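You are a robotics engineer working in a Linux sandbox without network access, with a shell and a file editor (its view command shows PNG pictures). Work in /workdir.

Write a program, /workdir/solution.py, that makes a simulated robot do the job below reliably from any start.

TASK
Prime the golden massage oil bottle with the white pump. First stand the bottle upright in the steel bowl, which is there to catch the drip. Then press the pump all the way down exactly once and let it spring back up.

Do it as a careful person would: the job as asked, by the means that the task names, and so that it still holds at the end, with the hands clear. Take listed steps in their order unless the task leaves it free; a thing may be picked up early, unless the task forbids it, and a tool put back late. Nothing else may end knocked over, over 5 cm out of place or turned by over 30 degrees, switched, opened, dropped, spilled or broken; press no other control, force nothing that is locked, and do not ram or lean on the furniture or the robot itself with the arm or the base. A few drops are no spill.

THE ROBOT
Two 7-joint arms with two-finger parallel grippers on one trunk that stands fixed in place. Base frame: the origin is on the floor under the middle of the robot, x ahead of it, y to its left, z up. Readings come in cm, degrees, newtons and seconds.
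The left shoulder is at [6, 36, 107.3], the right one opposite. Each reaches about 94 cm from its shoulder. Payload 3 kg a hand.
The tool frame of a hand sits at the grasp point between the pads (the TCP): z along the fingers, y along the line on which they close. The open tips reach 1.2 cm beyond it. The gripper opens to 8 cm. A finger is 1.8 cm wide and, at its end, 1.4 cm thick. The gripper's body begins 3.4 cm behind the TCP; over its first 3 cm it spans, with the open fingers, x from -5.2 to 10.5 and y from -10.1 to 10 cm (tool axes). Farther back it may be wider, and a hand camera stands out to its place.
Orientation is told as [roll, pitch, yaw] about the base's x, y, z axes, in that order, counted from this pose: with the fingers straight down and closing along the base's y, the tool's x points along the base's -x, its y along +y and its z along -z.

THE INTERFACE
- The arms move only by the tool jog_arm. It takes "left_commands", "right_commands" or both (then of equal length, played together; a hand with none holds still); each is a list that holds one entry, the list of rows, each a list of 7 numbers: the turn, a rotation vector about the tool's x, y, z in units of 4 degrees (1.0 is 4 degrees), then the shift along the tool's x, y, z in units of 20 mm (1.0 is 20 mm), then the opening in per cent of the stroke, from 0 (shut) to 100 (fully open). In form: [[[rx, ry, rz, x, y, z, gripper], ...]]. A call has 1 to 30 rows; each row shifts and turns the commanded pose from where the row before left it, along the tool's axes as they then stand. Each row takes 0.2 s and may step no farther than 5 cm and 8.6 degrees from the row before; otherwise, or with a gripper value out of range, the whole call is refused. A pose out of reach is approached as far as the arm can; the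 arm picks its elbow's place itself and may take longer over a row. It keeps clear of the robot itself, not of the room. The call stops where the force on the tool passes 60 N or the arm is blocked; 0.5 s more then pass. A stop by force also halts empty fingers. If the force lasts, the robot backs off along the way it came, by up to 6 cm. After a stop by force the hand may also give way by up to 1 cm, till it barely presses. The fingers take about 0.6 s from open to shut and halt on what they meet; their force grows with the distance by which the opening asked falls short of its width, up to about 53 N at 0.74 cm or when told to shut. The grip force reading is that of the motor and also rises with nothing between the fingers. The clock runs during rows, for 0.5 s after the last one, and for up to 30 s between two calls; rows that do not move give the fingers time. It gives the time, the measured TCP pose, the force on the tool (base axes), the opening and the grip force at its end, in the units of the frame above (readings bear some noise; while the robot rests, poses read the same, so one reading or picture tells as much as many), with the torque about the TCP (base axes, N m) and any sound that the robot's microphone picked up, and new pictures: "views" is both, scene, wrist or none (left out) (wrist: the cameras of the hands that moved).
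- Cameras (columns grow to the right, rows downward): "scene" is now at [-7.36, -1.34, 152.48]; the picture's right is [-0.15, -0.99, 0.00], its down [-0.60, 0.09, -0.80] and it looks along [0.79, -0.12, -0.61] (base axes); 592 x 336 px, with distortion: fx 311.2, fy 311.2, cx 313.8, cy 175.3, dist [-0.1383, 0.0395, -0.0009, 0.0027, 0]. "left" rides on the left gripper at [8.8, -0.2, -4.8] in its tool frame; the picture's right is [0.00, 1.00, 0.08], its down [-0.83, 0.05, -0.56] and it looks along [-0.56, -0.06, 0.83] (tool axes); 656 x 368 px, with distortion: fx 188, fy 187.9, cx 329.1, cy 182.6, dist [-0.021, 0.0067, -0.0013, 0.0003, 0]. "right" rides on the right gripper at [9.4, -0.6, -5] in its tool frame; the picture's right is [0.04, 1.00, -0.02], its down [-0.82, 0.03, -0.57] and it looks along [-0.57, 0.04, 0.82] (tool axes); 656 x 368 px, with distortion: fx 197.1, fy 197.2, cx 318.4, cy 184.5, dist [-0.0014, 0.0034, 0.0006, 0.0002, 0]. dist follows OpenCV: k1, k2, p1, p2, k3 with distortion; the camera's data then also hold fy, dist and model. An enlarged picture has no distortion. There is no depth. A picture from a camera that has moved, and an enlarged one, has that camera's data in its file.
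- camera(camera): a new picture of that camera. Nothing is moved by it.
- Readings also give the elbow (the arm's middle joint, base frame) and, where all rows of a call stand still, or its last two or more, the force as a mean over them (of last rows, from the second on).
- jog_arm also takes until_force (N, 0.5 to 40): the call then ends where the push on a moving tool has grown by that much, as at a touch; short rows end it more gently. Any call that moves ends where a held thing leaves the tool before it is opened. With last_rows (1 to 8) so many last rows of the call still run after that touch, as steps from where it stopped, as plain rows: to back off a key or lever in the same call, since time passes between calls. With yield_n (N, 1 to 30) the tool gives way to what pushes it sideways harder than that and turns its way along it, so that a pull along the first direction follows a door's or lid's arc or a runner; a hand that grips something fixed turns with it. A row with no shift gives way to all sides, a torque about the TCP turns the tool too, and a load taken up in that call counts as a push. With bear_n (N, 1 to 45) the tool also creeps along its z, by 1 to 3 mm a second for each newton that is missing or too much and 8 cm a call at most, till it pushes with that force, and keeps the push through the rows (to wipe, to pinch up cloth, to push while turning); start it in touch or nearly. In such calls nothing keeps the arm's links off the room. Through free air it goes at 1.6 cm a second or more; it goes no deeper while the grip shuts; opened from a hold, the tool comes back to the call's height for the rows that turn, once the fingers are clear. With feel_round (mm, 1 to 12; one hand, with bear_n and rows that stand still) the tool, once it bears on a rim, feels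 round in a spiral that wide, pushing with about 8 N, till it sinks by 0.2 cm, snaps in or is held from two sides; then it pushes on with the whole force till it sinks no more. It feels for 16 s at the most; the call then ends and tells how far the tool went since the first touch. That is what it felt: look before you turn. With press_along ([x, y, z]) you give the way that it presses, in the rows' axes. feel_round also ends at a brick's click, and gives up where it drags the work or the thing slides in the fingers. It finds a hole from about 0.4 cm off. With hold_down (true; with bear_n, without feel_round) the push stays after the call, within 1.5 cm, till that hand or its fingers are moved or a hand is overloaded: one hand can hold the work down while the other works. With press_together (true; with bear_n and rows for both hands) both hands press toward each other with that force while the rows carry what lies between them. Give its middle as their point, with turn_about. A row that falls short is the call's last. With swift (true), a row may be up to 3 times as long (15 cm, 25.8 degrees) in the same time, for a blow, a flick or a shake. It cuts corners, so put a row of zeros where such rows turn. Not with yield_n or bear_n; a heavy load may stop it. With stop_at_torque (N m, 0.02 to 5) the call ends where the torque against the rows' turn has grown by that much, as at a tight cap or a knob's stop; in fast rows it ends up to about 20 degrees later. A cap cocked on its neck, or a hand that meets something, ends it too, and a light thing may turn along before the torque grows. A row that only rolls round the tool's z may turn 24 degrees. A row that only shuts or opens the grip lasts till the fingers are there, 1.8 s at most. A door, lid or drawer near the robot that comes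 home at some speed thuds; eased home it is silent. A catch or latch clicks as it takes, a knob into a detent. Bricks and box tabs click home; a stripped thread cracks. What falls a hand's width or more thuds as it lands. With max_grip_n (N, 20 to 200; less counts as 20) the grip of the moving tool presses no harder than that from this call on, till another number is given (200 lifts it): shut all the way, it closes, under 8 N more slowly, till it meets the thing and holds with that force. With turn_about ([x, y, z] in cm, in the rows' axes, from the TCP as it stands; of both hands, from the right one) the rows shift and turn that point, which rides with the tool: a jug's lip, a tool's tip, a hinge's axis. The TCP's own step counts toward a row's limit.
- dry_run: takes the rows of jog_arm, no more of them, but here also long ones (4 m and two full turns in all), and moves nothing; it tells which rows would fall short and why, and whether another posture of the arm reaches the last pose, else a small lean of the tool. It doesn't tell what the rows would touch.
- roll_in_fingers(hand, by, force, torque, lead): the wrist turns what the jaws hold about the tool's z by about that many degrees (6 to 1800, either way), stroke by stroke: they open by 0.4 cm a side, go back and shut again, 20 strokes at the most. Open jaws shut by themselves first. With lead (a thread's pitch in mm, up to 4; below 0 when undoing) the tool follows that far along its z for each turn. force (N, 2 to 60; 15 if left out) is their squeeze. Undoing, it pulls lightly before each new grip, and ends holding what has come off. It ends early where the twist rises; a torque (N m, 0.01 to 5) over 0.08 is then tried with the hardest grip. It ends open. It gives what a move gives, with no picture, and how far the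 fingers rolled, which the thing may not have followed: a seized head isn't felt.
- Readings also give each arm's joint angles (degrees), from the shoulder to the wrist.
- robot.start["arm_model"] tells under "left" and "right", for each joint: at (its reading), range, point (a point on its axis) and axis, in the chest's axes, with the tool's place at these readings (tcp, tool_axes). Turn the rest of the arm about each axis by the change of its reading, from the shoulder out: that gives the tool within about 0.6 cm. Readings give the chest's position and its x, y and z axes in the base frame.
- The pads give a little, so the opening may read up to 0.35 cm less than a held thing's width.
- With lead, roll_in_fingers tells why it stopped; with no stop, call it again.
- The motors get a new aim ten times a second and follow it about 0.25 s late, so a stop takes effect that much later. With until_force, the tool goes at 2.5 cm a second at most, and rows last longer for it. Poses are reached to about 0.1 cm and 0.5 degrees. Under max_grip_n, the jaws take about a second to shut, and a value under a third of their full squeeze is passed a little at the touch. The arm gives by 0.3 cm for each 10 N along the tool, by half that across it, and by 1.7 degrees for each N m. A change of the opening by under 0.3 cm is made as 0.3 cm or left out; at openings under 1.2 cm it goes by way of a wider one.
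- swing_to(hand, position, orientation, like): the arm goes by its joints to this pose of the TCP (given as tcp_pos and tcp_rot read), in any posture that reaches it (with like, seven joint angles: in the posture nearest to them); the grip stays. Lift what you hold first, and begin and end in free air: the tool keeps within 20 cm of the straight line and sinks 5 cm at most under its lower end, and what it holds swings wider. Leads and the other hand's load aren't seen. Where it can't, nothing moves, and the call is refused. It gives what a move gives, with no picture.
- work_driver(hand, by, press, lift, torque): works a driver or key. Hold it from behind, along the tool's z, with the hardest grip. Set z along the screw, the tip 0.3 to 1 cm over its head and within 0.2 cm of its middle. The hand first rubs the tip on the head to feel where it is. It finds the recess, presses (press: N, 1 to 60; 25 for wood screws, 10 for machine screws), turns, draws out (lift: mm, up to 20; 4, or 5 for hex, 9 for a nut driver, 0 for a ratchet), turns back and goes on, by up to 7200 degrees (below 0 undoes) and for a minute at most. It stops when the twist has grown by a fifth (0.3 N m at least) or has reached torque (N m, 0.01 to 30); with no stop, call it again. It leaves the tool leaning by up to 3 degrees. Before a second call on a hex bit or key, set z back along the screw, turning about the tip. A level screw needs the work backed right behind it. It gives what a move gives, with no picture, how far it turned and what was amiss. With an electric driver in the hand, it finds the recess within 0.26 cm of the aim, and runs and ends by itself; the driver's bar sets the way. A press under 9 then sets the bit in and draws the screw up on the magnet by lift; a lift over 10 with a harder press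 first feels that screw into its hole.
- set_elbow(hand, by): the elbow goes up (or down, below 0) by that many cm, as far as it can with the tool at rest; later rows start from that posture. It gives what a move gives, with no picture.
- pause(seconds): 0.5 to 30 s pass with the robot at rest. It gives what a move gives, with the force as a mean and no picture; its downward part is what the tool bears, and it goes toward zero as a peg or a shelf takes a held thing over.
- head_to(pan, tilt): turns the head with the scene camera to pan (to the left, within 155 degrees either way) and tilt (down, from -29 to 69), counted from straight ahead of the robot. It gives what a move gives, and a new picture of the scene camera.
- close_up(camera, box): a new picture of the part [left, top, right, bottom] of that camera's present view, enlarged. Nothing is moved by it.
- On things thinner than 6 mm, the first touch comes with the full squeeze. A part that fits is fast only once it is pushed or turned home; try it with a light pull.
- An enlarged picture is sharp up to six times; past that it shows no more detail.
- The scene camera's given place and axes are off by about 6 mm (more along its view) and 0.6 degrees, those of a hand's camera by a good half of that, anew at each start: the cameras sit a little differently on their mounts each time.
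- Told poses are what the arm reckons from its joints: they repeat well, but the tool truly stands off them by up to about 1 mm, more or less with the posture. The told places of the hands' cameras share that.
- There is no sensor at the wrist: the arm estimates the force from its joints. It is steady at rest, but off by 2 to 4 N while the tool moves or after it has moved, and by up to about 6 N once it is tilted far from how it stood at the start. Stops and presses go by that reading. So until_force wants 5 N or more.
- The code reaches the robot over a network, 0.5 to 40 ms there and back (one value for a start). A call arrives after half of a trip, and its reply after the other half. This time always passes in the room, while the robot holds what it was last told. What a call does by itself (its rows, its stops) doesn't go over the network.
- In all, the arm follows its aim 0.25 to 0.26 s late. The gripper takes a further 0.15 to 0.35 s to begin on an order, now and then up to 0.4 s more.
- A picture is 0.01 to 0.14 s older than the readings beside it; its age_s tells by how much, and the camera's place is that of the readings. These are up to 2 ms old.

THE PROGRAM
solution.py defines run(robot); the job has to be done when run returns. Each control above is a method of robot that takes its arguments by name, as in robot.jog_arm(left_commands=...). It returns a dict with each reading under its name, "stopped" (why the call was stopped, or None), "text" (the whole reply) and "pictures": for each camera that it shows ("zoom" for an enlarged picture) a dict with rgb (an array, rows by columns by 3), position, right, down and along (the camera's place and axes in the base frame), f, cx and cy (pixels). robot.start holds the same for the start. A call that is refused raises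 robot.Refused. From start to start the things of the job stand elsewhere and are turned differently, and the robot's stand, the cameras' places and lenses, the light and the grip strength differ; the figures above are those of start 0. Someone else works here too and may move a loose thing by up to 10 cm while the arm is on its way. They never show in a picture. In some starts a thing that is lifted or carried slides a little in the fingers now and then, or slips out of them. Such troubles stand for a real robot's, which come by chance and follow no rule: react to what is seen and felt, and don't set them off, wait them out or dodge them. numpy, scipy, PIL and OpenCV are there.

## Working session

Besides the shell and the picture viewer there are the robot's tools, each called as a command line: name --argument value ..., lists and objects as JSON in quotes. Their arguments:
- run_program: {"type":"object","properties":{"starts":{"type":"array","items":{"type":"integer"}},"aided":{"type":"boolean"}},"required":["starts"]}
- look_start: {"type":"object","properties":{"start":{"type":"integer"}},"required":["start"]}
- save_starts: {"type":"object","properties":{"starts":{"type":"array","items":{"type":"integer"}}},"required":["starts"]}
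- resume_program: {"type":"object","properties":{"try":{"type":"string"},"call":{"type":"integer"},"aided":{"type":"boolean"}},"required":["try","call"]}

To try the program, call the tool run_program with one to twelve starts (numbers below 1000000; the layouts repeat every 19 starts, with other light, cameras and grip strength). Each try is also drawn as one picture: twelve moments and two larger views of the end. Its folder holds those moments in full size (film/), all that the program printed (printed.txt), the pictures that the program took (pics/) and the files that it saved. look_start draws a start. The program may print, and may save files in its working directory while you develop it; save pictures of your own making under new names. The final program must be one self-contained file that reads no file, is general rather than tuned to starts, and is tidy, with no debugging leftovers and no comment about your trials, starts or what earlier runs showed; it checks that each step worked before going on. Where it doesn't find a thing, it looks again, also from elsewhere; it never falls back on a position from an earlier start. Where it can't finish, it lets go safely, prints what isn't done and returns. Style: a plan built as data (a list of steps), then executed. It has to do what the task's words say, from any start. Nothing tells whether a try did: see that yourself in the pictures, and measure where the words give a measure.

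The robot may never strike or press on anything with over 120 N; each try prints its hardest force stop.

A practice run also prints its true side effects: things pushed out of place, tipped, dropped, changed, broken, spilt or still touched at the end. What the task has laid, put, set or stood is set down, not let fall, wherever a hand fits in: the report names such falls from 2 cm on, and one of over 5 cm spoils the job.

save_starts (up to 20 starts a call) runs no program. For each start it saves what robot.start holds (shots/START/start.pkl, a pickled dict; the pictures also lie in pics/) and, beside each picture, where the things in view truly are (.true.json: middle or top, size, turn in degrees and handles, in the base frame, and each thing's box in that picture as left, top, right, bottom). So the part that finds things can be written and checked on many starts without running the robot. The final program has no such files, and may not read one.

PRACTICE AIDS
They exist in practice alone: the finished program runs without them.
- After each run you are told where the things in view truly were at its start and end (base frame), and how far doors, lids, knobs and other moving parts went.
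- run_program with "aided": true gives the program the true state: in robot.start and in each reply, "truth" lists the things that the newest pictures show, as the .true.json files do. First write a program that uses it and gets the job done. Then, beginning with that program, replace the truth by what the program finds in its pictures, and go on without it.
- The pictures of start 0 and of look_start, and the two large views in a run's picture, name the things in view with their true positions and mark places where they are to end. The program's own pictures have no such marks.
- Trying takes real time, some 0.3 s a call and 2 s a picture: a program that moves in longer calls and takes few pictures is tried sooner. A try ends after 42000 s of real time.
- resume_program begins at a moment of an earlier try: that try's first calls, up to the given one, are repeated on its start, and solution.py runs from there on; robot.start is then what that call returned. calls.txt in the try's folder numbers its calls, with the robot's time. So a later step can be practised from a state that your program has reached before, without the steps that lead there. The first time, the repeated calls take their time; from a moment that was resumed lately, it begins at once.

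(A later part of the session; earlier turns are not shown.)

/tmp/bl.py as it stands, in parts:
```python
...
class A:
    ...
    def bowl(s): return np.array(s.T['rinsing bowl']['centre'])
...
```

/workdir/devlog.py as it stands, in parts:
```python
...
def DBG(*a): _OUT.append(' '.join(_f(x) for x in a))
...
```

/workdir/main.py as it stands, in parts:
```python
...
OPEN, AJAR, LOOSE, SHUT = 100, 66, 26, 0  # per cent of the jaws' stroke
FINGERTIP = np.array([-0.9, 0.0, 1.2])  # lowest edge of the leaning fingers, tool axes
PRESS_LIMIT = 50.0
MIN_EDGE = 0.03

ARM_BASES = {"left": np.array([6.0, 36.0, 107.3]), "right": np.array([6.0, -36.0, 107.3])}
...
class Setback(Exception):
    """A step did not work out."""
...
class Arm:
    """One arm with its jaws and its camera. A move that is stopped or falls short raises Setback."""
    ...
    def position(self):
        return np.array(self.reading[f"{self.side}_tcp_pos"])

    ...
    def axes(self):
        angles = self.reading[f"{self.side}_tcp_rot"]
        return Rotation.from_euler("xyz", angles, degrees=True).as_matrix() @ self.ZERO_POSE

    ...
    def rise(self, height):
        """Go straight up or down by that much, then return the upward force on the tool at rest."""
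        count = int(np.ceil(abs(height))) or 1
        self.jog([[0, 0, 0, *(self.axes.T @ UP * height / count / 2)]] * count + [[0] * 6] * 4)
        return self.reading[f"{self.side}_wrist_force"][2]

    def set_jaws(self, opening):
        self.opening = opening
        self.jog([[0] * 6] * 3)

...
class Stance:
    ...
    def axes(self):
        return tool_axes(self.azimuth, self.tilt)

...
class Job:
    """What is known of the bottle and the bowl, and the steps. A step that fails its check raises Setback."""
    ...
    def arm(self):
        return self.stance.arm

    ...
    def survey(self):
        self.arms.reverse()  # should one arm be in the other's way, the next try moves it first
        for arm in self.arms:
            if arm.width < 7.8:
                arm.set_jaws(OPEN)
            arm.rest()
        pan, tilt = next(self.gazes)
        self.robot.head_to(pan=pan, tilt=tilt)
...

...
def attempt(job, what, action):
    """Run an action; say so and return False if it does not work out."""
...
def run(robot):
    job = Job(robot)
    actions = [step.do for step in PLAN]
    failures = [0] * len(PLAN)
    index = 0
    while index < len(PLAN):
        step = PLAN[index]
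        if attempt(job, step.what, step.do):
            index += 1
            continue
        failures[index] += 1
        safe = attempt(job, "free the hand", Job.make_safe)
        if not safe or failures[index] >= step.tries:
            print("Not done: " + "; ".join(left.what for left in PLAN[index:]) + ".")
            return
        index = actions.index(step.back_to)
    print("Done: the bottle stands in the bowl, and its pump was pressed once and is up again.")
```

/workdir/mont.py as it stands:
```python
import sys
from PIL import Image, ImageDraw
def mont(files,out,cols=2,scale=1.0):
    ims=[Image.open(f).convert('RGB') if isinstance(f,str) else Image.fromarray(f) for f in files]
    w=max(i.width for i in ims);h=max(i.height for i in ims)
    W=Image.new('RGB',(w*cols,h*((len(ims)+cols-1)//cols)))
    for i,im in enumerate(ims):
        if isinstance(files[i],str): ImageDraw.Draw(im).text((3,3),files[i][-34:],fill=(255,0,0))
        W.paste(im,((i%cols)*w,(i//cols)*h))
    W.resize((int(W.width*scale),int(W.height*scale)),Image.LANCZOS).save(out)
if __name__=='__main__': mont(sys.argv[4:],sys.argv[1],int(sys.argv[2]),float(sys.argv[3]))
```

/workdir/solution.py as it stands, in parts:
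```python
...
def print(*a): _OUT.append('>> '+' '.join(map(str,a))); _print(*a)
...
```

View /workdir/pics/m_2014.png

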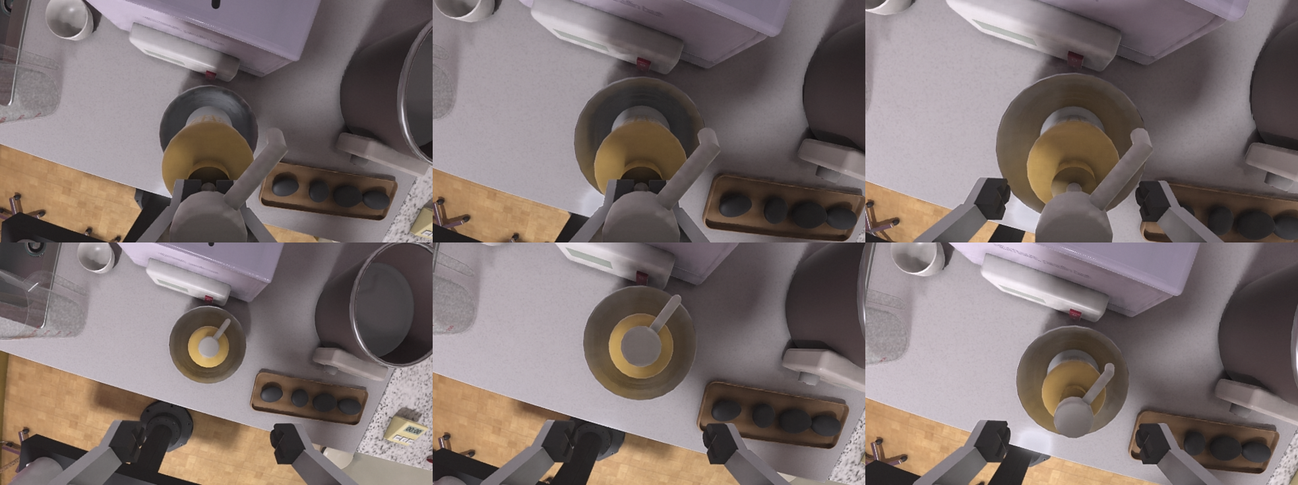

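```bash
cd /workdir && cat > inj.py <<'E'

_C={}
def _once(k,n=1): _C[k]=_C.get(k,0)+1; return _C[k]<=n
_cb=Job.centre_on_bowl
def _cb2(s,pose):
    if s.holding and _once('bowl'): s.bowl.place=s.bowl.place+[-5,-6,0]; DBG('INJ bowl')
    return _cb(s,pose)
Job.centre_on_bowl=_cb2
_lg=Job.let_go
def _lg2(s,level):
    if _once('abort'): raise Setback('INJ abort')
    return _lg(s,level)
Job.let_go=_lg2
_sp=Job.seen_in_place
def _sp2(s,t):
    r=_sp(s,t)
    if t>1 and s.in_bowl and _once('rel',3): DBG('INJ release'); return False
    if t<1 and s.pump_level is not None and _once('pre'): DBG('INJ prepress'); return False
    return r
Job.seen_in_place=_sp2
_fb=Job.follow_bowl
def _fb2(s,v):
    if s.in_bowl and not s.holding and _once('stand'): DBG('INJ standing'); return False
    return _fb(s,v)
Job.follow_bowl=_fb2
E
cat main.py devlog.py inj.py > solution.py
```

```text
(no output)
```

run_program --starts '[117,120,114,110]' --aided true

```text
start 117: the program ran to its end; ended at 323 s after 265 calls; force stops 0; side effects: none; picture: runs/022_start117/film.png
truly, at the start (base frame, cm): massage oil bottle middle [81.5, 3.1, 97.0], turned 56.0 degrees; rinsing bowl middle [79.3, -11.9, 93.7], turned 108.0 degrees; massage oil pump middle [82.1, 2.7, 107.0], slid to -0.0 (shut 0.0, open 1.3)
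truly, at the end (base frame, cm): massage oil bottle middle [79.3, -11.7, 97.5], turned 64.0 degrees; rinsing bowl middle [79.3, -11.9, 93.7], turned 108.0 degrees; massage oil pump middle [79.9, -12.0, 107.5], slid to -0.0 (shut 0.0, open 1.3); massage stone middle [74.2, -40.7, 91.6], turned 102.0 degrees; massage stone middle [74.9, -48.2, 91.5], turned 109.0 degrees; massage stone middle [73.6, -32.6, 91.4], turned 99.0 degrees; stone tray middle [74.6, -44.5, 90.8], turned 94.0 degrees; measuring jug middle [74.6, 17.3, 97.4], turned -31.0 degrees; massage stone middle [75.4, -56.3, 91.5], turned 92.0 degrees
truly, parts that move: massage oil pump slides from 0 (shut) to 13 (open) mm: -0 at the start, -0 to 13 on the way, -0 at the end; paraffin bath lid turns from 0 (shut) to 92 (open) degrees: -0 at the start, -0 to -0 on the way, -0 at the end; paraffin bath power switch turns from -7 (shut) to 7 (open) degrees: -7 at the start, -7 to -7 on the way, -7 at the end; stone heater dial turns from 0 (shut) to 140 (open) degrees: 0 at the start, 0 to 0 on the way, 0 at the end
Could not stand the bottle in the bowl: INJ abort.
Could not check that the bottle stands upright in the bowl: the bowl is not seen round it.
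Could not press the pump all the way down once: the bottle has been moved.
Done: the bottle stands in the bowl, and its pump was pressed once and is up again.

start 120: the program ran to its end; ended at 299 s after 265 calls; force stops 0; side effects: none; picture: runs/022_start120/film.png
truly, at the start (base frame, cm): massage oil bottle middle [80.7, 14.4, 97.0], turned -104.0 degrees; rinsing bowl middle [73.3, -3.6, 93.7], turned -7.0 degrees; massage oil pump middle [80.1, 14.5, 107.1], slid to -0.0 (shut 0.0, open 1.3); measuring jug middle [69.9, 27.5, 97.4], turned -71.0 degrees
truly, at the end (base frame, cm): massage oil bottle middle [73.2, -3.5, 97.5], turned -117.0 degrees; rinsing bowl middle [73.3, -3.5, 93.7], turned -7.0 degrees; massage oil pump middle [72.7, -3.2, 107.6], slid to -0.0 (shut 0.0, open 1.3); measuring jug middle [69.9, 27.5, 97.4], turned -71.0 degrees; massage stone middle [77.4, -37.6, 91.6], turned 112.0 degrees; massage stone middle [78.3, -45.6, 91.6], turned 95.0 degrees; massage stone middle [76.3, -30.0, 91.6], turned 105.0 degrees; stone tray middle [76.8, -33.8, 90.9], turned 97.0 degrees
truly, parts that move: massage oil pump slides from 0 (shut) to 13 (open) mm: -0 at the start, -0 to 13 on the way, -0 at the end; paraffin bath lid turns from 0 (shut) to 92 (open) degrees: -0 at the start, -0 to -0 on the way, -0 at the end; paraffin bath power switch turns from -7 (shut) to 7 (open) degrees: -7 at the start, -7 to -7 on the way, -7 at the end; stone heater dial turns from 0 (shut) to 140 (open) degrees: 0 at the start, 0 to 0 on the way, 0 at the end
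Could not stand the bottle in the bowl: INJ abort.
Could not check that the bottle stands upright in the bowl: the bowl is not seen round it.
Could not press the pump all the way down once: the bottle has been moved.
Done: the bottle stands in the bowl, and its pump was pressed once and is up again.

start 114: the program ran to its end; ended at 311 s after 283 calls; force stops 0; side effects: none; picture: runs/022_start114/film.png
truly, at the start (base frame, cm): massage oil bottle middle [71.1, 3.8, 97.7], turned 70.0 degrees; rinsing bowl middle [79.5, -12.3, 94.4], turned 69.0 degrees; massage oil pump middle [71.7, 3.6, 107.7], slid to -0.0 (shut 0.0, open 1.3)
truly, at the end (base frame, cm): massage oil bottle middle [79.4, -12.2, 98.2], turned 85.0 degrees; rinsing bowl middle [79.5, -12.3, 94.4], turned 69.0 degrees; massage oil pump middle [80.1, -12.2, 108.2], slid to -0.0 (shut 0.0, open 1.3); massage stone middle [74.6, -40.8, 92.4], turned 105.0 degrees; measuring jug middle [75.6, 23.5, 98.1], turned -38.0 degrees; massage stone middle [73.0, -32.9, 92.2], turned 105.0 degrees; massage stone middle [75.8, -48.3, 92.3], turned 114.0 degrees; stone tray middle [75.1, -44.6, 91.6], turned 99.0 degrees; massage stone middle [77.0, -56.2, 92.3], turned 97.0 degrees
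truly, parts that move: massage oil pump slides from 0 (shut) to 13 (open) mm: -0 at the start, -0 to 13 on the way, -0 at the end; paraffin bath power switch turns from -7 (shut) to 7 (open) degrees: -7 at the start, -7 to -7 on the way, -7 at the end; paraffin bath lid turns from 0 (shut) to 92 (open) degrees: -0 at the start, -0 to -0 on the way, -0 at the end; stone heater dial turns from 0 (shut) to 140 (open) degrees: 0 at the start, 0 to 0 on the way, 0 at the end
Could not grip the stem of the pump: the bottle has been moved.
Could not stand the bottle in the bowl: INJ abort.
Could not check that the bottle stands upright in the bowl: the bowl is not seen round it.
Could not press the pump all the way down once: the bottle has been moved.
Done: the bottle stands in the bowl, and its pump was pressed once and is up again.

start 110: the program ran to its end; ended at 323 s after 265 calls; force stops 0; side effects: none; picture: runs/022_start110/film.png
truly, at the start (base frame, cm): massage oil bottle middle [67.5, -1.3, 98.6], turned -4.0 degrees; rinsing bowl middle [76.8, -15.2, 95.2], turned 66.0 degrees; massage oil pump middle [67.5, -1.9, 108.6], slid to -0.0 (shut 0.0, open 1.3); massage stone middle [64.7, -33.7, 93.0], turned 88.0 degrees; massage stone middle [64.0, -41.8, 93.2], turned 89.0 degrees; measuring jug middle [79.8, 19.1, 99.0], turned -80.0 degrees; stone tray middle [63.4, -45.5, 92.4], turned 83.0 degrees; massage stone middle [63.0, -49.3, 93.2], turned 98.0 degrees
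truly, at the end (base frame, cm): massage oil bottle middle [76.8, -15.4, 99.1], turned 20.0 degrees; rinsing bowl middle [76.8, -15.1, 95.2], turned 66.0 degrees; massage oil pump middle [77.0, -16.0, 109.1], slid to -0.0 (shut 0.0, open 1.3); massage stone middle [64.0, -41.8, 93.2], turned 89.0 degrees; massage stone middle [63.0, -49.3, 93.2], turned 98.0 degrees; stone tray middle [63.4, -45.5, 92.4], turned 83.0 degrees; massage stone middle [64.7, -33.7, 93.0], turned 88.0 degrees; massage stone middle [62.0, -57.3, 93.1], turned 81.0 degrees; stone heater dial middle [77.7, -47.8, 95.7], turned to 0.0 degrees (shut 0.0, open 140.0)
truly, parts that move: massage oil pump slides from 0 (shut) to 13 (open) mm: -0 at the start, -0 to 13 on the way, -0 at the end; stone heater dial turns from 0 (shut) to 140 (open) degrees: 0 at the start, 0 to 0 on the way, 0 at the end; paraffin bath power switch turns from -7 (shut) to 7 (open) degrees: -7 at the start, -7 to -7 on the way, -7 at the end; paraffin bath lid turns from 0 (shut) to 92 (open) degrees: -0 at the start, -0 to -0 on the way, -0 at the end
Could not stand the bottle in the bowl: INJ abort.
Could not check that the bottle stands upright in the bowl: the bowl is not seen round it.
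Could not press the pump all the way down once: the bottle has been moved.
Done: the bottle stands in the bowl, and its pump was pressed once and is up again.
```

```bash
cd /workdir && python - <<'E'
s=open('main.py').read()
s=s.replace('''        safe = attempt(job, "free the hand", Job.make_safe)
''','''        safe = any(attempt(job, "free the hand", Job.make_safe) for _ in range(3))
''')
s=s.replace("# should one arm be in the other's way, the next try moves it first","# the arms take turns to go first, in case one is in the other's way")
s=s.replace("PRESS_LIMIT = 50.0\nMIN_EDGE = 0.03\n","PRESS_LIMIT = 50.0  # the push on the pump ends above this\nMIN_EDGE = 0.03  # least change of a look from pixel to pixel that counts as an edge\n")
open('main.py','w').write(s)
E
grep -v 'DBG(' main.py > solution.py; python -c "import solution"; python -m pyflakes solution.py 2>&1 | head; awk 'length>120' solution.py; wc -l solution.py; grep -nE 'truth|open\(|pickle|DBG|start [0-9]' solution.py; python - <<'E'
import re
s=open('/workdir/solution.py').read()
names=set(re.findall(r'def (\w+)',s))|set(re.findall(r'^([A-Z_]+) =',s,re.M))|set(re.findall(r'self\.(\w+) =',s))
print([n for n in names if len(re.findall(r'\b'+n+r'\b',s))<2])
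E
sed -n '590,680p' solution.py
```

```text
python3.13: No module named pyflakes
854 solution.py
[]
        if self.in_bowl:  # there the body can blend into its mirror image
            parts.append(match(view, HEAD, self.foot, self.scale, free="xy"))
        return any(part.share > 0.25 and level_distance(part.place, self.foot) < tolerance for part in parts)

    def check_bottle_unmoved(self):
        if not self.seen_in_place(0.7):
            raise Setback("the bottle has been moved")

    def check_held(self):
        if not 0.6 < self.arm.width < 1.5:
            self.holding = False
            raise Setback("the pump's stem is not between the pads")

    def follow_bowl(self, view):
        """Find the bowl's rim anew, near where it was; return whether this view shows it."""
        guesses = [self.bowl.place, *seek(view, RIM, around(self.bowl.place, 12), [self.bowl.place[2]], 2)]
        rim = best(match_rim(view, guess, self.bowl.scale) for guess in guesses)
        seen = rim.share > 0.3 and abs(rim.scale - self.bowl.scale) < 0.15
        if seen:
            self.bowl = rim
        return seen

    def centre_on_bowl(self, pose):
        """Go to pose(), which follows the bowl, till the hand sees the bowl where it is expected; return the view."""
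        for _ in range(4):
            expected = self.bowl.place
            self.arm.move(*pose(), step=1.5)
            view = self.arm.view()
            if self.follow_bowl(view):
                if level_distance(self.bowl.place, expected) < 2:
                    return view
            elif not (self.follow_bowl(self.view("scene")) or self.follow_bowl(self.idle_arm.view())):
                break
        raise Setback("the bowl is not seen under the hand")

    def let_go(self, level):
        """Lower the held bottle till it stands, at about this level of the tool, and take the hand off it."""
        arm = self.arm
        arm.rise(level + 1.1 - arm.position[2])
        hanging = np.mean([arm.rise(-0.15) for _ in range(2)])
        for _ in range(12):
            borne = arm.rise(-0.15) - hanging
            if borne > 3.5:
                break
        self.head = np.append(arm.position[:2], level) + self.head - self.grip
        # Pads that still touch the head or the collar would drag the bottle along as they part.
        for shift in (0.0, -0.2, 0.15):
            arm.set_jaws(LOOSE)
            for _ in range(2):
                arm.rise(np.clip(level + shift - arm.position[2], -0.4, 0.4))
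            arm.set_jaws(OPEN)
            if self.seen_in_place(1.3):
                break
        self.holding = False
        arm.move(arm.position - 7 * arm.axes[:, 2], arm.axes, step=1.0)

    def push_to_stop(self):
        """Push the pump down in short steps till it yields no more, note how far it went, and let it up."""
        arm, axes = self.arm, self.stance.axes_at(self.head)
        self.pump_level = self.head[2]
        touch = self.head - axes @ FINGERTIP
        arm.move(touch + 2 * UP, axes, step=1.0)
        self.check_bottle_unmoved()
        arm.set_jaws(SHUT)
        arm.move(touch + 1.15 * UP, axes, step=0.5, until_force=6)
        idle = np.mean([arm.rise(-0.25) for _ in range(2)])
        depths, bottom = [-np.inf, -np.inf], False
        while not bottom and depths[-1] < STROKE + 0.7 and len(depths) < 30:
            push = arm.rise(-0.3) - idle
            depths.append(touch[2] - arm.position[2])
            firm = push > 10 and depths[-1] - depths[-3] < 0.07
            bottom = firm or push > PRESS_LIMIT or bool(arm.reading["stopped"])
        if bottom:
            self.travel = depths[-1]
        arm.rise(0.3 * len(depths) + 3)
        arm.set_jaws(OPEN)

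    def make_safe(self):
        """Put a held bottle back where it stood, and bring the hand up into free air."""
        if self.stance is None or self.arm.resting:
            return
        arm = self.arm
        if self.holding and arm.width > 0.6:
            if level_distance(arm.position, self.grip) > 1:
                arm.rise((self.grip + self.clearance - arm.position)[2])
                arm.move(*self.stance.carrying(self.grip + self.clearance), step=1.5)
            arm.move(self.grip + 1.5 * UP, self.stance.axes, step=1.0)
            self.let_go(self.grip[2])
        self.holding = False
        if arm.opening == SHUT:
            arm.set_jaws(AJAR)
```

```bash
cd /workdir && python - <<'E'
s=open('main.py').read()
s=s.replace('''        if not 0.6 < self.arm.width < 1.5:
            self.holding = False
''','''        if not 0.6 < self.arm.width < 1.5:
''')
open('main.py','w').write(s)
E
grep -v 'DBG(' main.py > solution.py; python -c "import solution"; md5sum solution.py; sed -n '680,700p' solution.py
```

```text
4d3c3a5902d77d20549cad92b8b58207  solution.py
        arm.rise(max(0.0, self.head[2] + 10 - arm.position[2]))
        arm.set_jaws(OPEN)

    # The steps of the plan.

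    def survey(self):
        self.arms.reverse()  # the arms take turns to go first, in case one is in the other's way
        for arm in self.arms:
            if arm.width < 7.8:
                arm.set_jaws(OPEN)
            arm.rest()
        pan, tilt = next(self.gazes)
        self.robot.head_to(pan=pan, tilt=tilt)
        self.head = self.find("bottle", BODY, COUNTER_LEVELS, match_body).place + HEAD_TOP * self.scale * UP
        self.bowl = self.find("bowl", RIM, [self.foot[2]], match_rim)

    def find_nozzle(self):
        self.take_stance(None)
        self.arm.calibrate()
        close = self.centre_on_pump()
        self.nozzle = nozzle_bearing(close, self.foot, self.scale)
```

run_program --starts '[470000,470001,470002,470003,470004,470005,470006,470007,470008,470009]'

```text
start 470000: the program ran to its end; ended at 141 s after 110 calls; force stops 0; side effects: none; picture: runs/023_start470000/film.png
truly, at the start (base frame, cm): massage oil bottle middle [65.4, 13.1, 98.7], turned -163.0 degrees; rinsing bowl middle [65.9, -3.5, 95.4], turned 165.0 degrees; massage oil pump middle [65.2, 13.7, 108.7], slid to -0.0 (shut 0.0, open 1.3); measuring jug middle [68.9, 28.7, 99.1], turned -83.0 degrees; massage stone middle [69.4, -20.8, 93.2], turned 94.0 degrees; massage stone middle [69.6, -28.9, 93.4], turned 94.0 degrees; stone tray middle [69.4, -32.6, 92.6], turned 89.0 degrees; massage stone middle [69.3, -36.4, 93.2], turned 103.0 degrees; stone heater dial middle [77.5, -34.6, 95.9], turned to 0.0 degrees (shut 0.0, open 140.0)
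truly, at the end (base frame, cm): massage oil bottle middle [66.0, -3.4, 99.2], turned 166.0 degrees; rinsing bowl middle [65.9, -3.6, 95.4], turned 165.0 degrees; massage oil pump middle [66.1, -2.7, 109.2], slid to -0.0 (shut 0.0, open 1.3); measuring jug middle [68.9, 28.7, 99.1], turned -83.0 degrees; massage stone middle [69.1, -44.3, 93.4], turned 86.0 degrees; massage stone middle [69.3, -36.4, 93.2], turned 103.0 degrees; stone tray middle [69.4, -32.6, 92.6], turned 89.0 degrees; massage stone middle [69.6, -28.9, 93.4], turned 94.0 degrees; stone heater dial middle [77.5, -34.6, 95.9], turned to 0.0 degrees (shut 0.0, open 140.0); massage stone middle [69.4, -20.8, 93.2], turned 94.0 degrees; treatment timer minute key middle [67.0, -67.0, 94.3], slid to -0.0 (shut 0.0, open 0.2); treatment timer clear key middle [67.2, -69.7, 94.3], slid to -0.0 (shut 0.0, open 0.2)
truly, parts that move: massage oil pump slides from 0 (shut) to 13 (open) mm: -0 at the start, -0 to 13 on the way, -0 at the end; stone heater dial turns from 0 (shut) to 140 (open) degrees: 0 at the start, 0 to 0 on the way, 0 at the end; treatment timer minute key slides from 0 (shut) to 2 (open) mm: -0 at the start, -0 to -0 on the way, -0 at the end; treatment timer clear key slides from 0 (shut) to 2 (open) mm: -0 at the start, -0 to -0 on the way, -0 at the end; paraffin bath power switch turns from -7 (shut) to 7 (open) degrees: -7 at the start, -7 to -7 on the way, -7 at the end; paraffin bath lid turns from 0 (shut) to 92 (open) degrees: -0 at the start, -0 to -0 on the way, -0 at the end
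Done: the bottle stands in the bowl, and its pump was pressed once and is up again.

start 470001: the program ran to its end; ended at 125 s after 102 calls; force stops 0; side effects: none; picture: runs/023_start470001/film.png
truly, at the start (base frame, cm): massage oil bottle middle [62.0, 4.7, 97.0], turned 179.0 degrees; rinsing bowl middle [70.9, -11.2, 93.7], turned -180.0 degrees; massage oil pump middle [62.0, 5.3, 107.0], slid to -0.0 (shut 0.0, open 1.3)
truly, at the end (base frame, cm): massage oil bottle middle [70.9, -11.0, 97.5], turned 149.0 degrees; rinsing bowl middle [70.9, -11.2, 93.7], turned -180.0 degrees; massage oil pump middle [71.2, -10.4, 107.5], slid to -0.0 (shut 0.0, open 1.3); massage stone middle [65.8, -45.9, 91.5], turned 99.0 degrees; massage stone middle [66.5, -38.3, 91.5], turned 92.0 degrees; stone tray middle [66.2, -42.1, 90.8], turned 84.0 degrees; massage stone middle [65.0, -53.8, 91.7], turned 82.0 degrees; measuring jug middle [71.3, 24.6, 97.4], turned -119.0 degrees; massage stone middle [67.2, -30.3, 91.5], turned 89.0 degrees; stone heater dial middle [78.9, -43.1, 94.1], turned to 0.0 degrees (shut 0.0, open 140.0)
truly, parts that move: massage oil pump slides from 0 (shut) to 13 (open) mm: -0 at the start, -0 to 13 on the way, -0 at the end; stone heater dial turns from 0 (shut) to 140 (open) degrees: 0 at the start, 0 to 0 on the way, 0 at the end; paraffin bath power switch turns from -7 (shut) to 7 (open) degrees: -7 at the start, -7 to -7 on the way, -7 at the end; paraffin bath lid turns from 0 (shut) to 92 (open) degrees: -0 at the start, -0 to -0 on the way, -0 at the end
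Done: the bottle stands in the bowl, and its pump was pressed once and is up again.

start 470002: the program ran to its end; ended at 121 s after 104 calls; force stops 0; side effects: none; picture: runs/023_start470002/film.png
truly, at the start (base frame, cm): massage oil bottle middle [71.3, -5.3, 97.2], turned -171.0 degrees; rinsing bowl middle [63.9, -21.5, 93.9], turned -28.0 degrees; massage oil pump middle [71.2, -4.6, 107.2], slid to -0.0 (shut 0.0, open 1.3); measuring jug middle [66.2, 12.9, 97.6], turned -74.0 degrees
truly, at the end (base frame, cm): massage oil bottle middle [63.5, -21.3, 97.7], turned 152.0 degrees; rinsing bowl middle [64.1, -21.4, 93.9], turned -29.0 degrees; massage oil pump middle [63.8, -20.8, 107.7], slid to -0.0 (shut 0.0, open 1.3); massage stone middle [62.5, -47.8, 91.8], turned 84.0 degrees; massage stone middle [64.3, -40.0, 91.7], turned 81.0 degrees; massage stone middle [60.7, -55.2, 91.8], turned 91.0 degrees; stone tray middle [61.6, -51.5, 91.1], turned 76.0 degrees; stone heater dial middle [73.3, -53.3, 94.4], turned to 0.0 degrees (shut 0.0, open 140.0); massage stone middle [58.7, -63.0, 91.8], turned 74.0 degrees; measuring jug middle [66.2, 12.9, 97.6], turned -74.0 degrees
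truly, parts that move: massage oil pump slides from 0 (shut) to 13 (open) mm: -0 at the start, -0 to 13 on the way, -0 at the end; stone heater dial turns from 0 (shut) to 140 (open) degrees: 0 at the start, 0 to 0 on the way, 0 at the end; paraffin bath power switch turns from -7 (shut) to 7 (open) degrees: -7 at the start, -7 to -7 on the way, -7 at the end; paraffin bath lid turns from 0 (shut) to 92 (open) degrees: -0 at the start, -0 to -0 on the way, -0 at the end
Done: the bottle stands in the bowl, and its pump was pressed once and is up again.

start 470003: the program ran to its end; ended at 114 s after 99 calls; force stops 0; side effects: none; picture: runs/023_start470003/film.png
truly, at the start (base frame, cm): massage oil bottle middle [71.1, 3.8, 97.7], turned 70.0 degrees; rinsing bowl middle [79.5, -12.3, 94.4], turned 69.0 degrees; massage oil pump middle [71.7, 3.6, 107.7], slid to -0.0 (shut 0.0, open 1.3)
truly, at the end (base frame, cm): massage oil bottle middle [79.1, -11.0, 98.2], turned 73.0 degrees; rinsing bowl middle [79.5, -12.0, 94.4], turned 69.0 degrees; massage oil pump middle [79.7, -11.2, 108.2], slid to -0.0 (shut 0.0, open 1.3); massage stone middle [74.6, -40.8, 92.4], turned 105.0 degrees; massage stone middle [73.0, -32.9, 92.2], turned 105.0 degrees; measuring jug middle [75.6, 23.5, 98.1], turned -38.0 degrees; massage stone middle [75.8, -48.3, 92.3], turned 114.0 degrees; stone tray middle [75.1, -44.6, 91.6], turned 99.0 degrees; massage stone middle [77.0, -56.2, 92.3], turned 97.0 degrees
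truly, parts that move: massage oil pump slides from 0 (shut) to 13 (open) mm: -0 at the start, -0 to 13 on the way, -0 at the end; paraffin bath power switch turns from -7 (shut) to 7 (open) degrees: -7 at the start, -7 to -7 on the way, -7 at the end; paraffin bath lid turns from 0 (shut) to 92 (open) degrees: -0 at the start, -0 to -0 on the way, -0 at the end; stone heater dial turns from 0 (shut) to 140 (open) degrees: 0 at the start, 0 to 0 on the way, 0 at the end
Done: the bottle stands in the bowl, and its pump was pressed once and is up again.

start 470004: the program ran to its end; ended at 136 s after 105 calls; force stops 0; side effects: none; picture: runs/023_start470004/film.png
truly, at the start (base frame, cm): massage oil bottle middle [76.4, 2.1, 97.4], turned -76.0 degrees; rinsing bowl middle [62.8, -11.8, 94.0], turned -75.0 degrees; massage oil pump middle [75.7, 1.9, 107.4], slid to -0.0 (shut 0.0, open 1.3); measuring jug middle [62.4, 19.4, 97.8], turned -38.0 degrees
truly, at the end (base frame, cm): massage oil bottle middle [62.8, -11.7, 97.9], turned -72.0 degrees; rinsing bowl middle [62.8, -11.8, 94.0], turned -75.0 degrees; massage oil pump middle [62.1, -11.9, 107.9], slid to -0.0 (shut 0.0, open 1.3); measuring jug middle [62.4, 19.4, 97.8], turned -38.0 degrees; massage stone middle [65.9, -34.4, 91.8], turned 109.0 degrees; massage stone middle [68.0, -42.1, 92.0], turned 112.0 degrees; massage stone middle [69.9, -49.5, 91.9], turned 119.0 degrees; stone tray middle [68.9, -45.8, 91.2], turned 104.0 degrees; stone heater dial middle [79.0, -42.9, 94.5], turned to 0.0 degrees (shut 0.0, open 140.0); massage stone middle [71.7, -57.3, 92.0], turned 102.0 degrees
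truly, parts that move: massage oil pump slides from 0 (shut) to 13 (open) mm: -0 at the start, -0 to 13 on the way, -0 at the end; stone heater dial turns from 0 (shut) to 140 (open) degrees: 0 at the start, 0 to 0 on the way, 0 at the end; paraffin bath lid turns from 0 (shut) to 92 (open) degrees: -0 at the start, -0 to -0 on the way, -0 at the end; paraffin bath power switch turns from -7 (shut) to 7 (open) degrees: -7 at the start, -7 to -7 on the way, -7 at the end
Done: the bottle stands in the bowl, and its pump was pressed once and is up again.

start 470005: the program ran to its end; ended at 125 s after 104 calls; force stops 0; side effects: none; picture: runs/023_start470005/film.png
truly, at the start (base frame, cm): massage oil bottle middle [61.2, 10.6, 98.6], turned -17.0 degrees; rinsing bowl middle [70.1, -5.5, 95.3], turned 22.0 degrees; massage oil pump middle [61.0, 9.9, 108.7], slid to -0.0 (shut 0.0, open 1.3); measuring jug middle [67.8, 29.9, 99.0], turned -64.0 degrees
truly, at the end (base frame, cm): massage oil bottle middle [70.3, -5.3, 99.1], turned -57.0 degrees; rinsing bowl middle [70.1, -5.5, 95.3], turned 22.0 degrees; massage oil pump middle [69.7, -5.7, 109.2], slid to -0.0 (shut 0.0, open 1.3); measuring jug middle [67.8, 29.9, 99.0], turned -64.0 degrees; massage stone middle [69.7, -37.0, 93.2], turned 111.0 degrees; massage stone middle [70.5, -45.0, 93.3], turned 94.0 degrees; massage stone middle [69.0, -29.5, 93.3], turned 102.0 degrees; stone tray middle [69.3, -33.3, 92.5], turned 96.0 degrees; massage stone middle [67.9, -21.5, 93.1], turned 101.0 degrees; stone heater dial middle [80.6, -34.6, 95.8], turned to 0.0 degrees (shut 0.0, open 140.0)
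truly, parts that move: massage oil pump slides from 0 (shut) to 13 (open) mm: -0 at the start, -0 to 13 on the way, -0 at the end; stone heater dial turns from 0 (shut) to 140 (open) degrees: 0 at the start, 0 to 0 on the way, 0 at the end; paraffin bath power switch turns from -7 (shut) to 7 (open) degrees: -7 at the start, -7 to -7 on the way, -7 at the end; paraffin bath lid turns from 0 (shut) to 92 (open) degrees: -0 at the start, -0 to -0 on the way, -0 at the end
Done: the bottle stands in the bowl, and its pump was pressed once and is up again.

start 470006: the program ran to its end; ended at 126 s after 102 calls; force stops 0; side effects: none; picture: runs/023_start470006/film.png
truly, at the start (base frame, cm): massage oil bottle middle [81.5, 3.1, 97.0], turned 56.0 degrees; rinsing bowl middle [79.3, -11.9, 93.7], turned 108.0 degrees; massage oil pump middle [82.1, 2.7, 107.0], slid to -0.0 (shut 0.0, open 1.3); measuring jug middle [74.6, 17.3, 97.4], turned -31.0 degrees
truly, at the end (base frame, cm): massage oil bottle middle [79.3, -11.9, 97.5], turned 50.0 degrees; rinsing bowl middle [79.3, -11.9, 93.7], turned 108.0 degrees; massage oil pump middle [79.8, -12.3, 107.5], slid to -0.0 (shut 0.0, open 1.3); massage stone middle [74.2, -40.7, 91.6], turned 102.0 degrees; massage stone middle [74.9, -48.2, 91.5], turned 109.0 degrees; massage stone middle [73.6, -32.6, 91.4], turned 99.0 degrees; stone tray middle [74.6, -44.5, 90.8], turned 94.0 degrees; measuring jug middle [74.6, 17.3, 97.4], turned -31.0 degrees; massage stone middle [75.4, -56.3, 91.5], turned 92.0 degrees
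truly, parts that move: massage oil pump slides from 0 (shut) to 13 (open) mm: -0 at the start, -0 to 13 on the way, -0 at the end; paraffin bath lid turns from 0 (shut) to 92 (open) degrees: -0 at the start, -0 to -0 on the way, -0 at the end; paraffin bath power switch turns from -7 (shut) to 7 (open) degrees: -7 at the start, -7 to -7 on the way, -7 at the end; stone heater dial turns from 0 (shut) to 140 (open) degrees: 0 at the start, 0 to 0 on the way, 0 at the end
Done: the bottle stands in the bowl, and its pump was pressed once and is up again.

start 470007: the program ran to its end; ended at 157 s after 135 calls; force stops 0; side effects: none; picture: runs/023_start470007/film.png
truly, at the start (base frame, cm): massage oil bottle middle [78.1, 6.6, 96.9], turned 32.0 degrees; rinsing bowl middle [76.8, -9.7, 93.6], turned 114.0 degrees; massage oil pump middle [78.5, 6.0, 106.9], slid to -0.0 (shut 0.0, open 1.3)
truly, at the end (base frame, cm): massage oil bottle middle [76.7, -9.7, 97.4], turned 34.0 degrees; rinsing bowl middle [76.8, -9.7, 93.6], turned 114.0 degrees; massage oil pump middle [77.0, -10.2, 107.4], slid to -0.0 (shut 0.0, open 1.3); measuring jug middle [71.4, 25.3, 97.3], turned -69.0 degrees; massage stone middle [72.8, -36.2, 91.5], turned 113.0 degrees; massage stone middle [70.1, -28.5, 91.3], turned 112.0 degrees; massage stone middle [75.0, -43.4, 91.4], turned 122.0 degrees; stone tray middle [73.8, -39.8, 90.7], turned 107.0 degrees; massage stone middle [77.3, -51.1, 91.4], turned 105.0 degrees
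truly, parts that move: massage oil pump slides from 0 (shut) to 13 (open) mm: -0 at the start, -0 to 13 on the way, -0 at the end; paraffin bath lid turns from 0 (shut) to 92 (open) degrees: -0 at the start, -0 to -0 on the way, -0 at the end; paraffin bath power switch turns from -7 (shut) to 7 (open) degrees: -7 at the start, -7 to -7 on the way, -7 at the end; stone heater dial turns from 0 (shut) to 140 (open) degrees: 0 at the start, 0 to 0 on the way, 0 at the end
Could not grip the stem of the pump: the bottle has been moved.
Done: the bottle stands in the bowl, and its pump was pressed once and is up again.

start 470008: the program ran to its end; ended at 153 s after 131 calls; force stops 0; side effects: none; picture: runs/023_start470008/film.png
truly, at the start (base frame, cm): massage oil bottle middle [78.2, 5.5, 97.9], turned 177.0 degrees; rinsing bowl middle [68.1, -10.2, 94.6], turned 164.0 degrees; massage oil pump middle [78.2, 6.2, 108.0], slid to -0.0 (shut 0.0, open 1.3); measuring jug middle [70.3, 23.4, 98.3], turned -32.0 degrees; massage stone middle [70.8, -27.9, 92.4], turned 100.0 degrees; massage stone middle [71.8, -35.9, 92.6], turned 100.0 degrees
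truly, at the end (base frame, cm): massage oil bottle middle [68.0, -10.1, 98.4], turned 155.0 degrees; rinsing bowl middle [68.1, -10.1, 94.6], turned 164.0 degrees; massage oil pump middle [68.3, -9.5, 108.5], slid to -0.0 (shut 0.0, open 1.3); measuring jug middle [70.3, 23.4, 98.3], turned -32.0 degrees; massage stone middle [72.3, -43.4, 92.6], turned 109.0 degrees; massage stone middle [71.8, -35.9, 92.6], turned 100.0 degrees; stone tray middle [71.9, -39.7, 91.8], turned 94.0 degrees; massage stone middle [72.8, -51.4, 92.6], turned 92.0 degrees; massage stone middle [70.8, -27.9, 92.4], turned 100.0 degrees; stone heater dial middle [81.7, -43.1, 95.1], turned to 0.0 degrees (shut 0.0, open 140.0)
truly, parts that move: massage oil pump slides from 0 (shut) to 13 (open) mm: -0 at the start, -0 to 13 on the way, -0 at the end; stone heater dial turns from 0 (shut) to 140 (open) degrees: 0 at the start, 0 to 0 on the way, 0 at the end; paraffin bath lid turns from 0 (shut) to 92 (open) degrees: -0 at the start, -0 to -0 on the way, -0 at the end; paraffin bath power switch turns from -7 (shut) to 7 (open) degrees: -7 at the start, -7 to -7 on the way, -7 at the end
Could not grip the stem of the pump: the bottle has been moved.
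Done: the bottle stands in the bowl, and its pump was pressed once and is up again.

start 470009: the program ran to its end; ended at 127 s after 103 calls; force stops 0; side effects: none; picture: runs/023_start470009/film.png
truly, at the start (base frame, cm): massage oil bottle middle [80.8, 14.3, 97.0], turned -104.0 degrees; rinsing bowl middle [73.3, -3.6, 93.7], turned -7.0 degrees; massage oil pump middle [80.1, 14.5, 107.1], slid to -0.0 (shut 0.0, open 1.3)
truly, at the end (base frame, cm): massage oil bottle middle [73.0, -3.8, 97.5], turned -118.0 degrees; rinsing bowl middle [73.3, -3.6, 93.7], turned -7.0 degrees; massage oil pump middle [72.4, -3.4, 107.6], slid to -0.0 (shut 0.0, open 1.3); measuring jug middle [69.9, 27.5, 97.4], turned -71.0 degrees; massage stone middle [77.3, -37.6, 91.6], turned 112.0 degrees; massage stone middle [78.3, -45.6, 91.6], turned 95.0 degrees; massage stone middle [76.3, -30.1, 91.6], turned 105.0 degrees; stone tray middle [76.8, -33.9, 90.9], turned 97.0 degrees
truly, parts that move: massage oil pump slides from 0 (shut) to 13 (open) mm: -0 at the start, -0 to 13 on the way, -0 at the end; paraffin bath lid turns from 0 (shut) to 92 (open) degrees: -0 at the start, -0 to -0 on the way, -0 at the end; paraffin bath power switch turns from -7 (shut) to 7 (open) degrees: -7 at the start, -7 to -7 on the way, -7 at the end; stone heater dial turns from 0 (shut) to 140 (open) degrees: 0 at the start, 0 to 0 on the way, 0 at the end
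Done: the bottle stands in the bowl, and its pump was pressed once and is up again.
```

```bash
cd /workdir && ls runs/023_start470003/pics | grep png | tail -n 16 | tr '\n' ' '; echo; sed -n '40,72p' runs/023_start470003/calls.txt | awk '{printf "%s:%s ", $1,$4}'; python - <<'E'
import glob
from mont import mont
F=[]
for s in (470003,470002):
    f=sorted(glob.glob(f'runs/023_start{s}/pics/*_right.png')); F+= [f[i] for i in (-9,-8,-7,-5,-4,-1)]
print(F); mont(F,'pics/m_off.png',3,0.66)
E
```

```text
045_right.png 047_right.png 055_right.png 058_right.png 074_right.png 078_right.png 079_zoom.png 081_right.png 082_zoom.png 085_right.png 106_right.png 107_zoom.png 109_right.png 110_zoom.png 112_right.png 113_zoom.png 
40:jog_arm 41:camera 42:jog_arm 43:jog_arm 44:jog_arm 45:jog_arm 46:jog_arm 47:camera 48:jog_arm 49:jog_arm 50:camera 51:jog_arm 52:jog_arm 53:jog_arm 54:jog_arm 55:jog_arm 56:jog_arm 57:jog_arm 58:jog_arm 59:jog_arm 60:jog_arm 61:jog_arm 62:jog_arm 63:camera 64:jog_arm 65:jog_arm 66:camera 67:close_up 68:jog_arm 69:camera 70:close_up 71:jog_arm 72:camera ['runs/023_start470003/pics/055_right.png', 'runs/023_start470003/pics/058_right.png', 'runs/023_start470003/pics/074_right.png', 'runs/023_start470003/pics/081_right.png', 'runs/023_start470003/pics/085_right.png', 'runs/023_start470003/pics/112_right.png', 'runs/023_start470002/pics/054_right.png', 'runs/023_start470002/pics/058_right.png', 'runs/023_start470002/pics/077_right.png', 'runs/023_start470002/pics/084_right.png', 'runs/023_start470002/pics/087_right.png', 'runs/023_start470002/pics/118_right.png']
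```

View /workdir/pics/m_off.png

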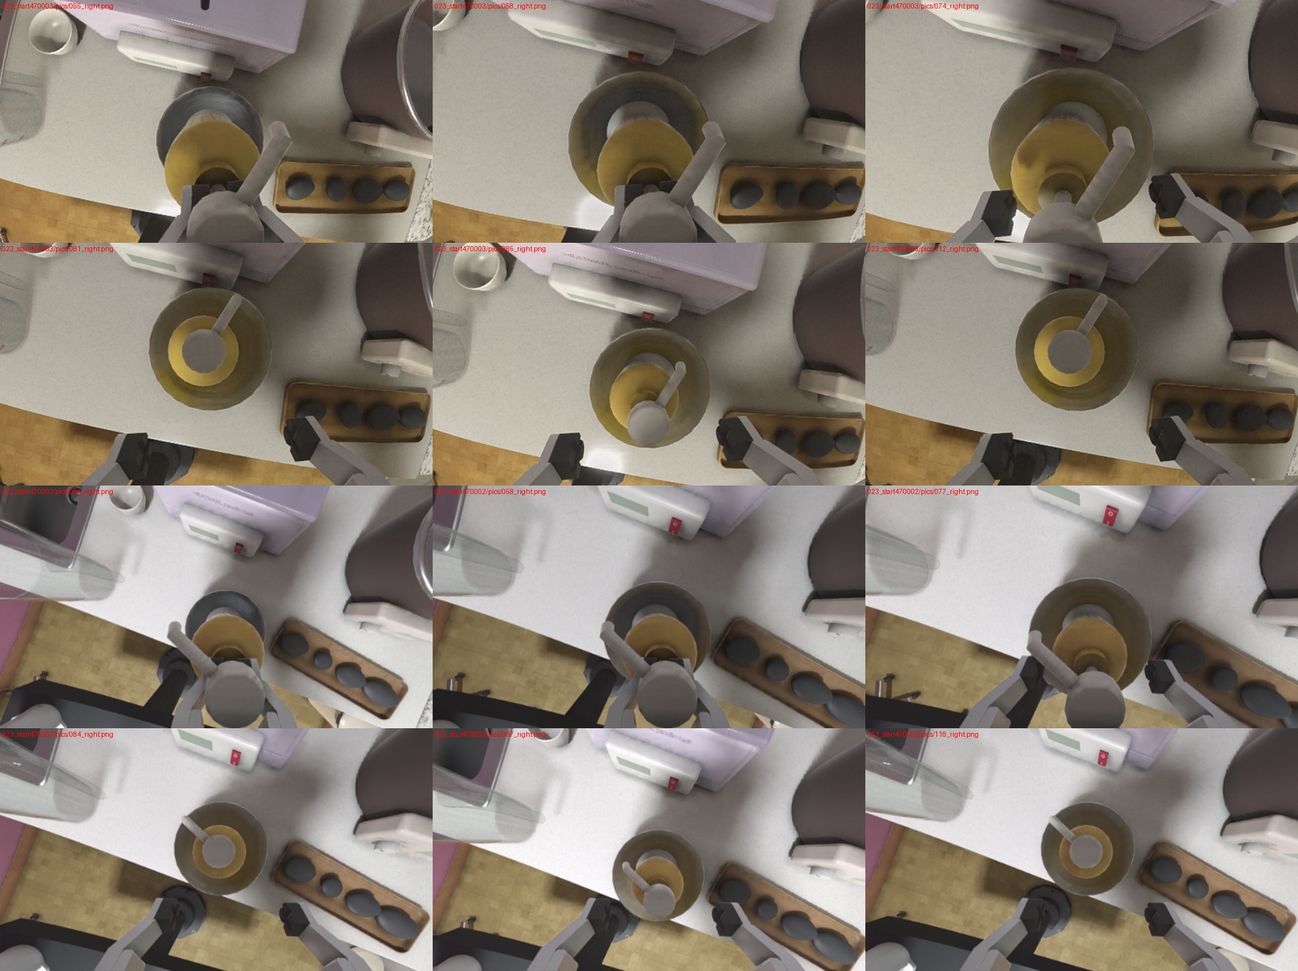

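```bash
cd /workdir && cp solution.py final_v1.py && cat > probe.py <<'E'

def _run(robot):
    r=robot.camera(camera='right'); robot.start={**robot.pause(seconds=.5),'pictures':{'right':r['pictures']['right']}}
    arm=Arm(robot,'right'); arm.opening=SHUT; level=arm.position[2]-1.5
    def note(t):
        robot.camera(camera='right'); DBG(t,arm.position-[0,0,level],arm.reading['right_wrist_force'],arm.width)
    note('start'); DBG('axes',arm.axes[2])
    arm.rise(level + 1.1 - arm.position[2])
    hanging = np.mean([arm.rise(-0.15) for _ in range(2)]); note('hang')
    for _ in range(12):
        b=arm.rise(-0.15) - hanging; note('down')
        if b>3.5: break
    arm.set_jaws(LOOSE); note('loose')
    for _ in range(2): arm.rise(np.clip(level - arm.position[2], -0.4, 0.4)); note('lev')
    arm.set_jaws(OPEN); note('open')
E
cat main.py devlog.py probe.py > solution.py
```

```text
(no output)
```

resume_program --try "023_start470003" --call 51 --aided true

```text
start 470003: the program ran to its end; ended at 72 s after 24 calls; force stops 0; side effects: none; picture: runs/024_start470003/film.png
truly, at the start (base frame, cm): massage oil bottle middle [71.1, 3.8, 97.7], turned 70.0 degrees; rinsing bowl middle [79.5, -12.3, 94.4], turned 69.0 degrees; massage oil pump middle [71.7, 3.6, 107.7], slid to -0.0 (shut 0.0, open 1.3)
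truly, at the end (base frame, cm): massage oil bottle middle [79.0, -10.9, 98.2], turned 73.0 degrees; rinsing bowl middle [79.4, -12.0, 94.4], turned 69.0 degrees; massage oil pump middle [79.6, -11.1, 108.2], slid to -0.0 (shut 0.0, open 1.3); paraffin bath power switch middle [89.5, -9.0, 95.1], turned to -7.0 degrees (shut -7.0, open 7.0); paraffin bath lid middle [102.1, -3.6, 104.5], turned to -0.0 degrees (shut 0.0, open 92.0); paraffin bath middle [100.7, -3.7, 97.4], turned -88.0 degrees; massage stone middle [73.0, -32.9, 92.2], turned 105.0 degrees; massage stone middle [74.6, -40.8, 92.4], turned 105.0 degrees; stone heater dial middle [84.5, -43.7, 94.9], turned to 0.0 degrees (shut 0.0, open 140.0); oil bowl middle [90.8, 18.9, 92.7], turned 66.0 degrees; stone tray middle [75.1, -44.6, 91.6], turned 99.0 degrees; measuring jug middle [75.6, 23.5, 98.1], turned -38.0 degrees; massage stone middle [75.8, -48.3, 92.3], turned 114.0 degrees; stone heater middle [99.1, -46.7, 97.3], turned -88.0 degrees; paraffin bath plug middle [122.3, -13.0, 102.4], turned -88.0 degrees
truly, parts that move: massage oil pump slides from 0 (shut) to 13 (open) mm: -0 at the start, -0 to -0 on the way, -0 at the end; paraffin bath power switch turns from -7 (shut) to 7 (open) degrees: -7 at the start, -7 to -7 on the way, -7 at the end; paraffin bath lid turns from 0 (shut) to 92 (open) degrees: -0 at the start, -0 to -0 on the way, -0 at the end; stone heater dial turns from 0 (shut) to 140 (open) degrees: 0 at the start, 0 to 0 on the way, 0 at the end
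```

```bash
cd /workdir && cp final_v1.py solution.py; cat runs/024_start470003/out.txt
```

```text
  truth@1 ([79.3, -12.4, 99.4], 2, -18.0, [79.5, -12.1, 110.5], 0.0, [79.5, -12.3, 94.4])
start [79.44 -12.15 1.50] [0.10 -0.40 -4.80] 0.970
axes [0.41 0.02 -0.91]
  truth@8 ([79.4, -12.3, 98.7], 2, -18.0, [79.5, -12.0, 109.8], 0.0, [79.5, -12.3, 94.4])
hang [79.45 -12.12 0.79] [-1.00 -0.90 -6.20] 0.940
  truth@10 ([79.4, -12.3, 98.6], 1, -18.0, [79.5, -12.0, 109.7], 0.0, [79.5, -12.3, 94.4])
down [79.44 -12.10 0.64] [0.60 0.80 -5.50] 0.940
  truth@12 ([79.4, -12.3, 98.5], 1, -18.0, [79.5, -12.1, 109.5], 0.0, [79.5, -12.3, 94.4])
down [79.44 -12.14 0.51] [-1.20 0.10 -6.20] 0.940
  truth@14 ([79.4, -12.3, 98.3], 1, -18.0, [79.4, -12.1, 109.4], 0.0, [79.5, -12.3, 94.4])
down [79.40 -12.14 0.36] [-1.00 0.30 -5.60] 0.940
  truth@16 ([79.4, -12.3, 98.3], 1, -18.0, [79.5, -12.1, 109.4], 0.0, [79.5, -12.3, 94.4])
down [79.41 -12.15 0.34] [-0.60 -0.50 -1.70] 0.940
  truth@18 ([79.4, -12.3, 98.2], 0, -17.0, [79.4, -12.3, 109.3], 0.0, [79.5, -12.3, 94.4])
loose [79.42 -12.15 0.36] [0.00 0.10 -1.50] 2.03
lev [79.41 -12.11 -0.01] [-1.00 0.00 3.80] 2.03
lev [79.41 -12.11 -0.01] [-1.10 0.00 3.80] 2.03
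  truth@24 ([79.0, -10.9, 98.2], 0, -17.0, [79.0, -10.9, 109.3], 0.0, [79.4, -12.0, 94.4])
open [79.43 -12.19 -0.16] [0.30 0.90 -0.20] 8.00
```

```bash
cd /workdir && python - <<'E'
s=open('probe.py').read()
s=s[:s.index("    for _ in range(2): arm.rise(np.clip")]+'''    DBG('level',level)
    for d in [-.15]*5+[.15]*9+[-.15]*8: f=arm.rise(d); DBG(d,arm.position[2]-level,f)
    note('end')
'''
s=s.replace("; note('down')","")
open('probe.py','w').write(s)
E
cat main.py devlog.py probe.py > solution.py
```

```text
(no output)
```

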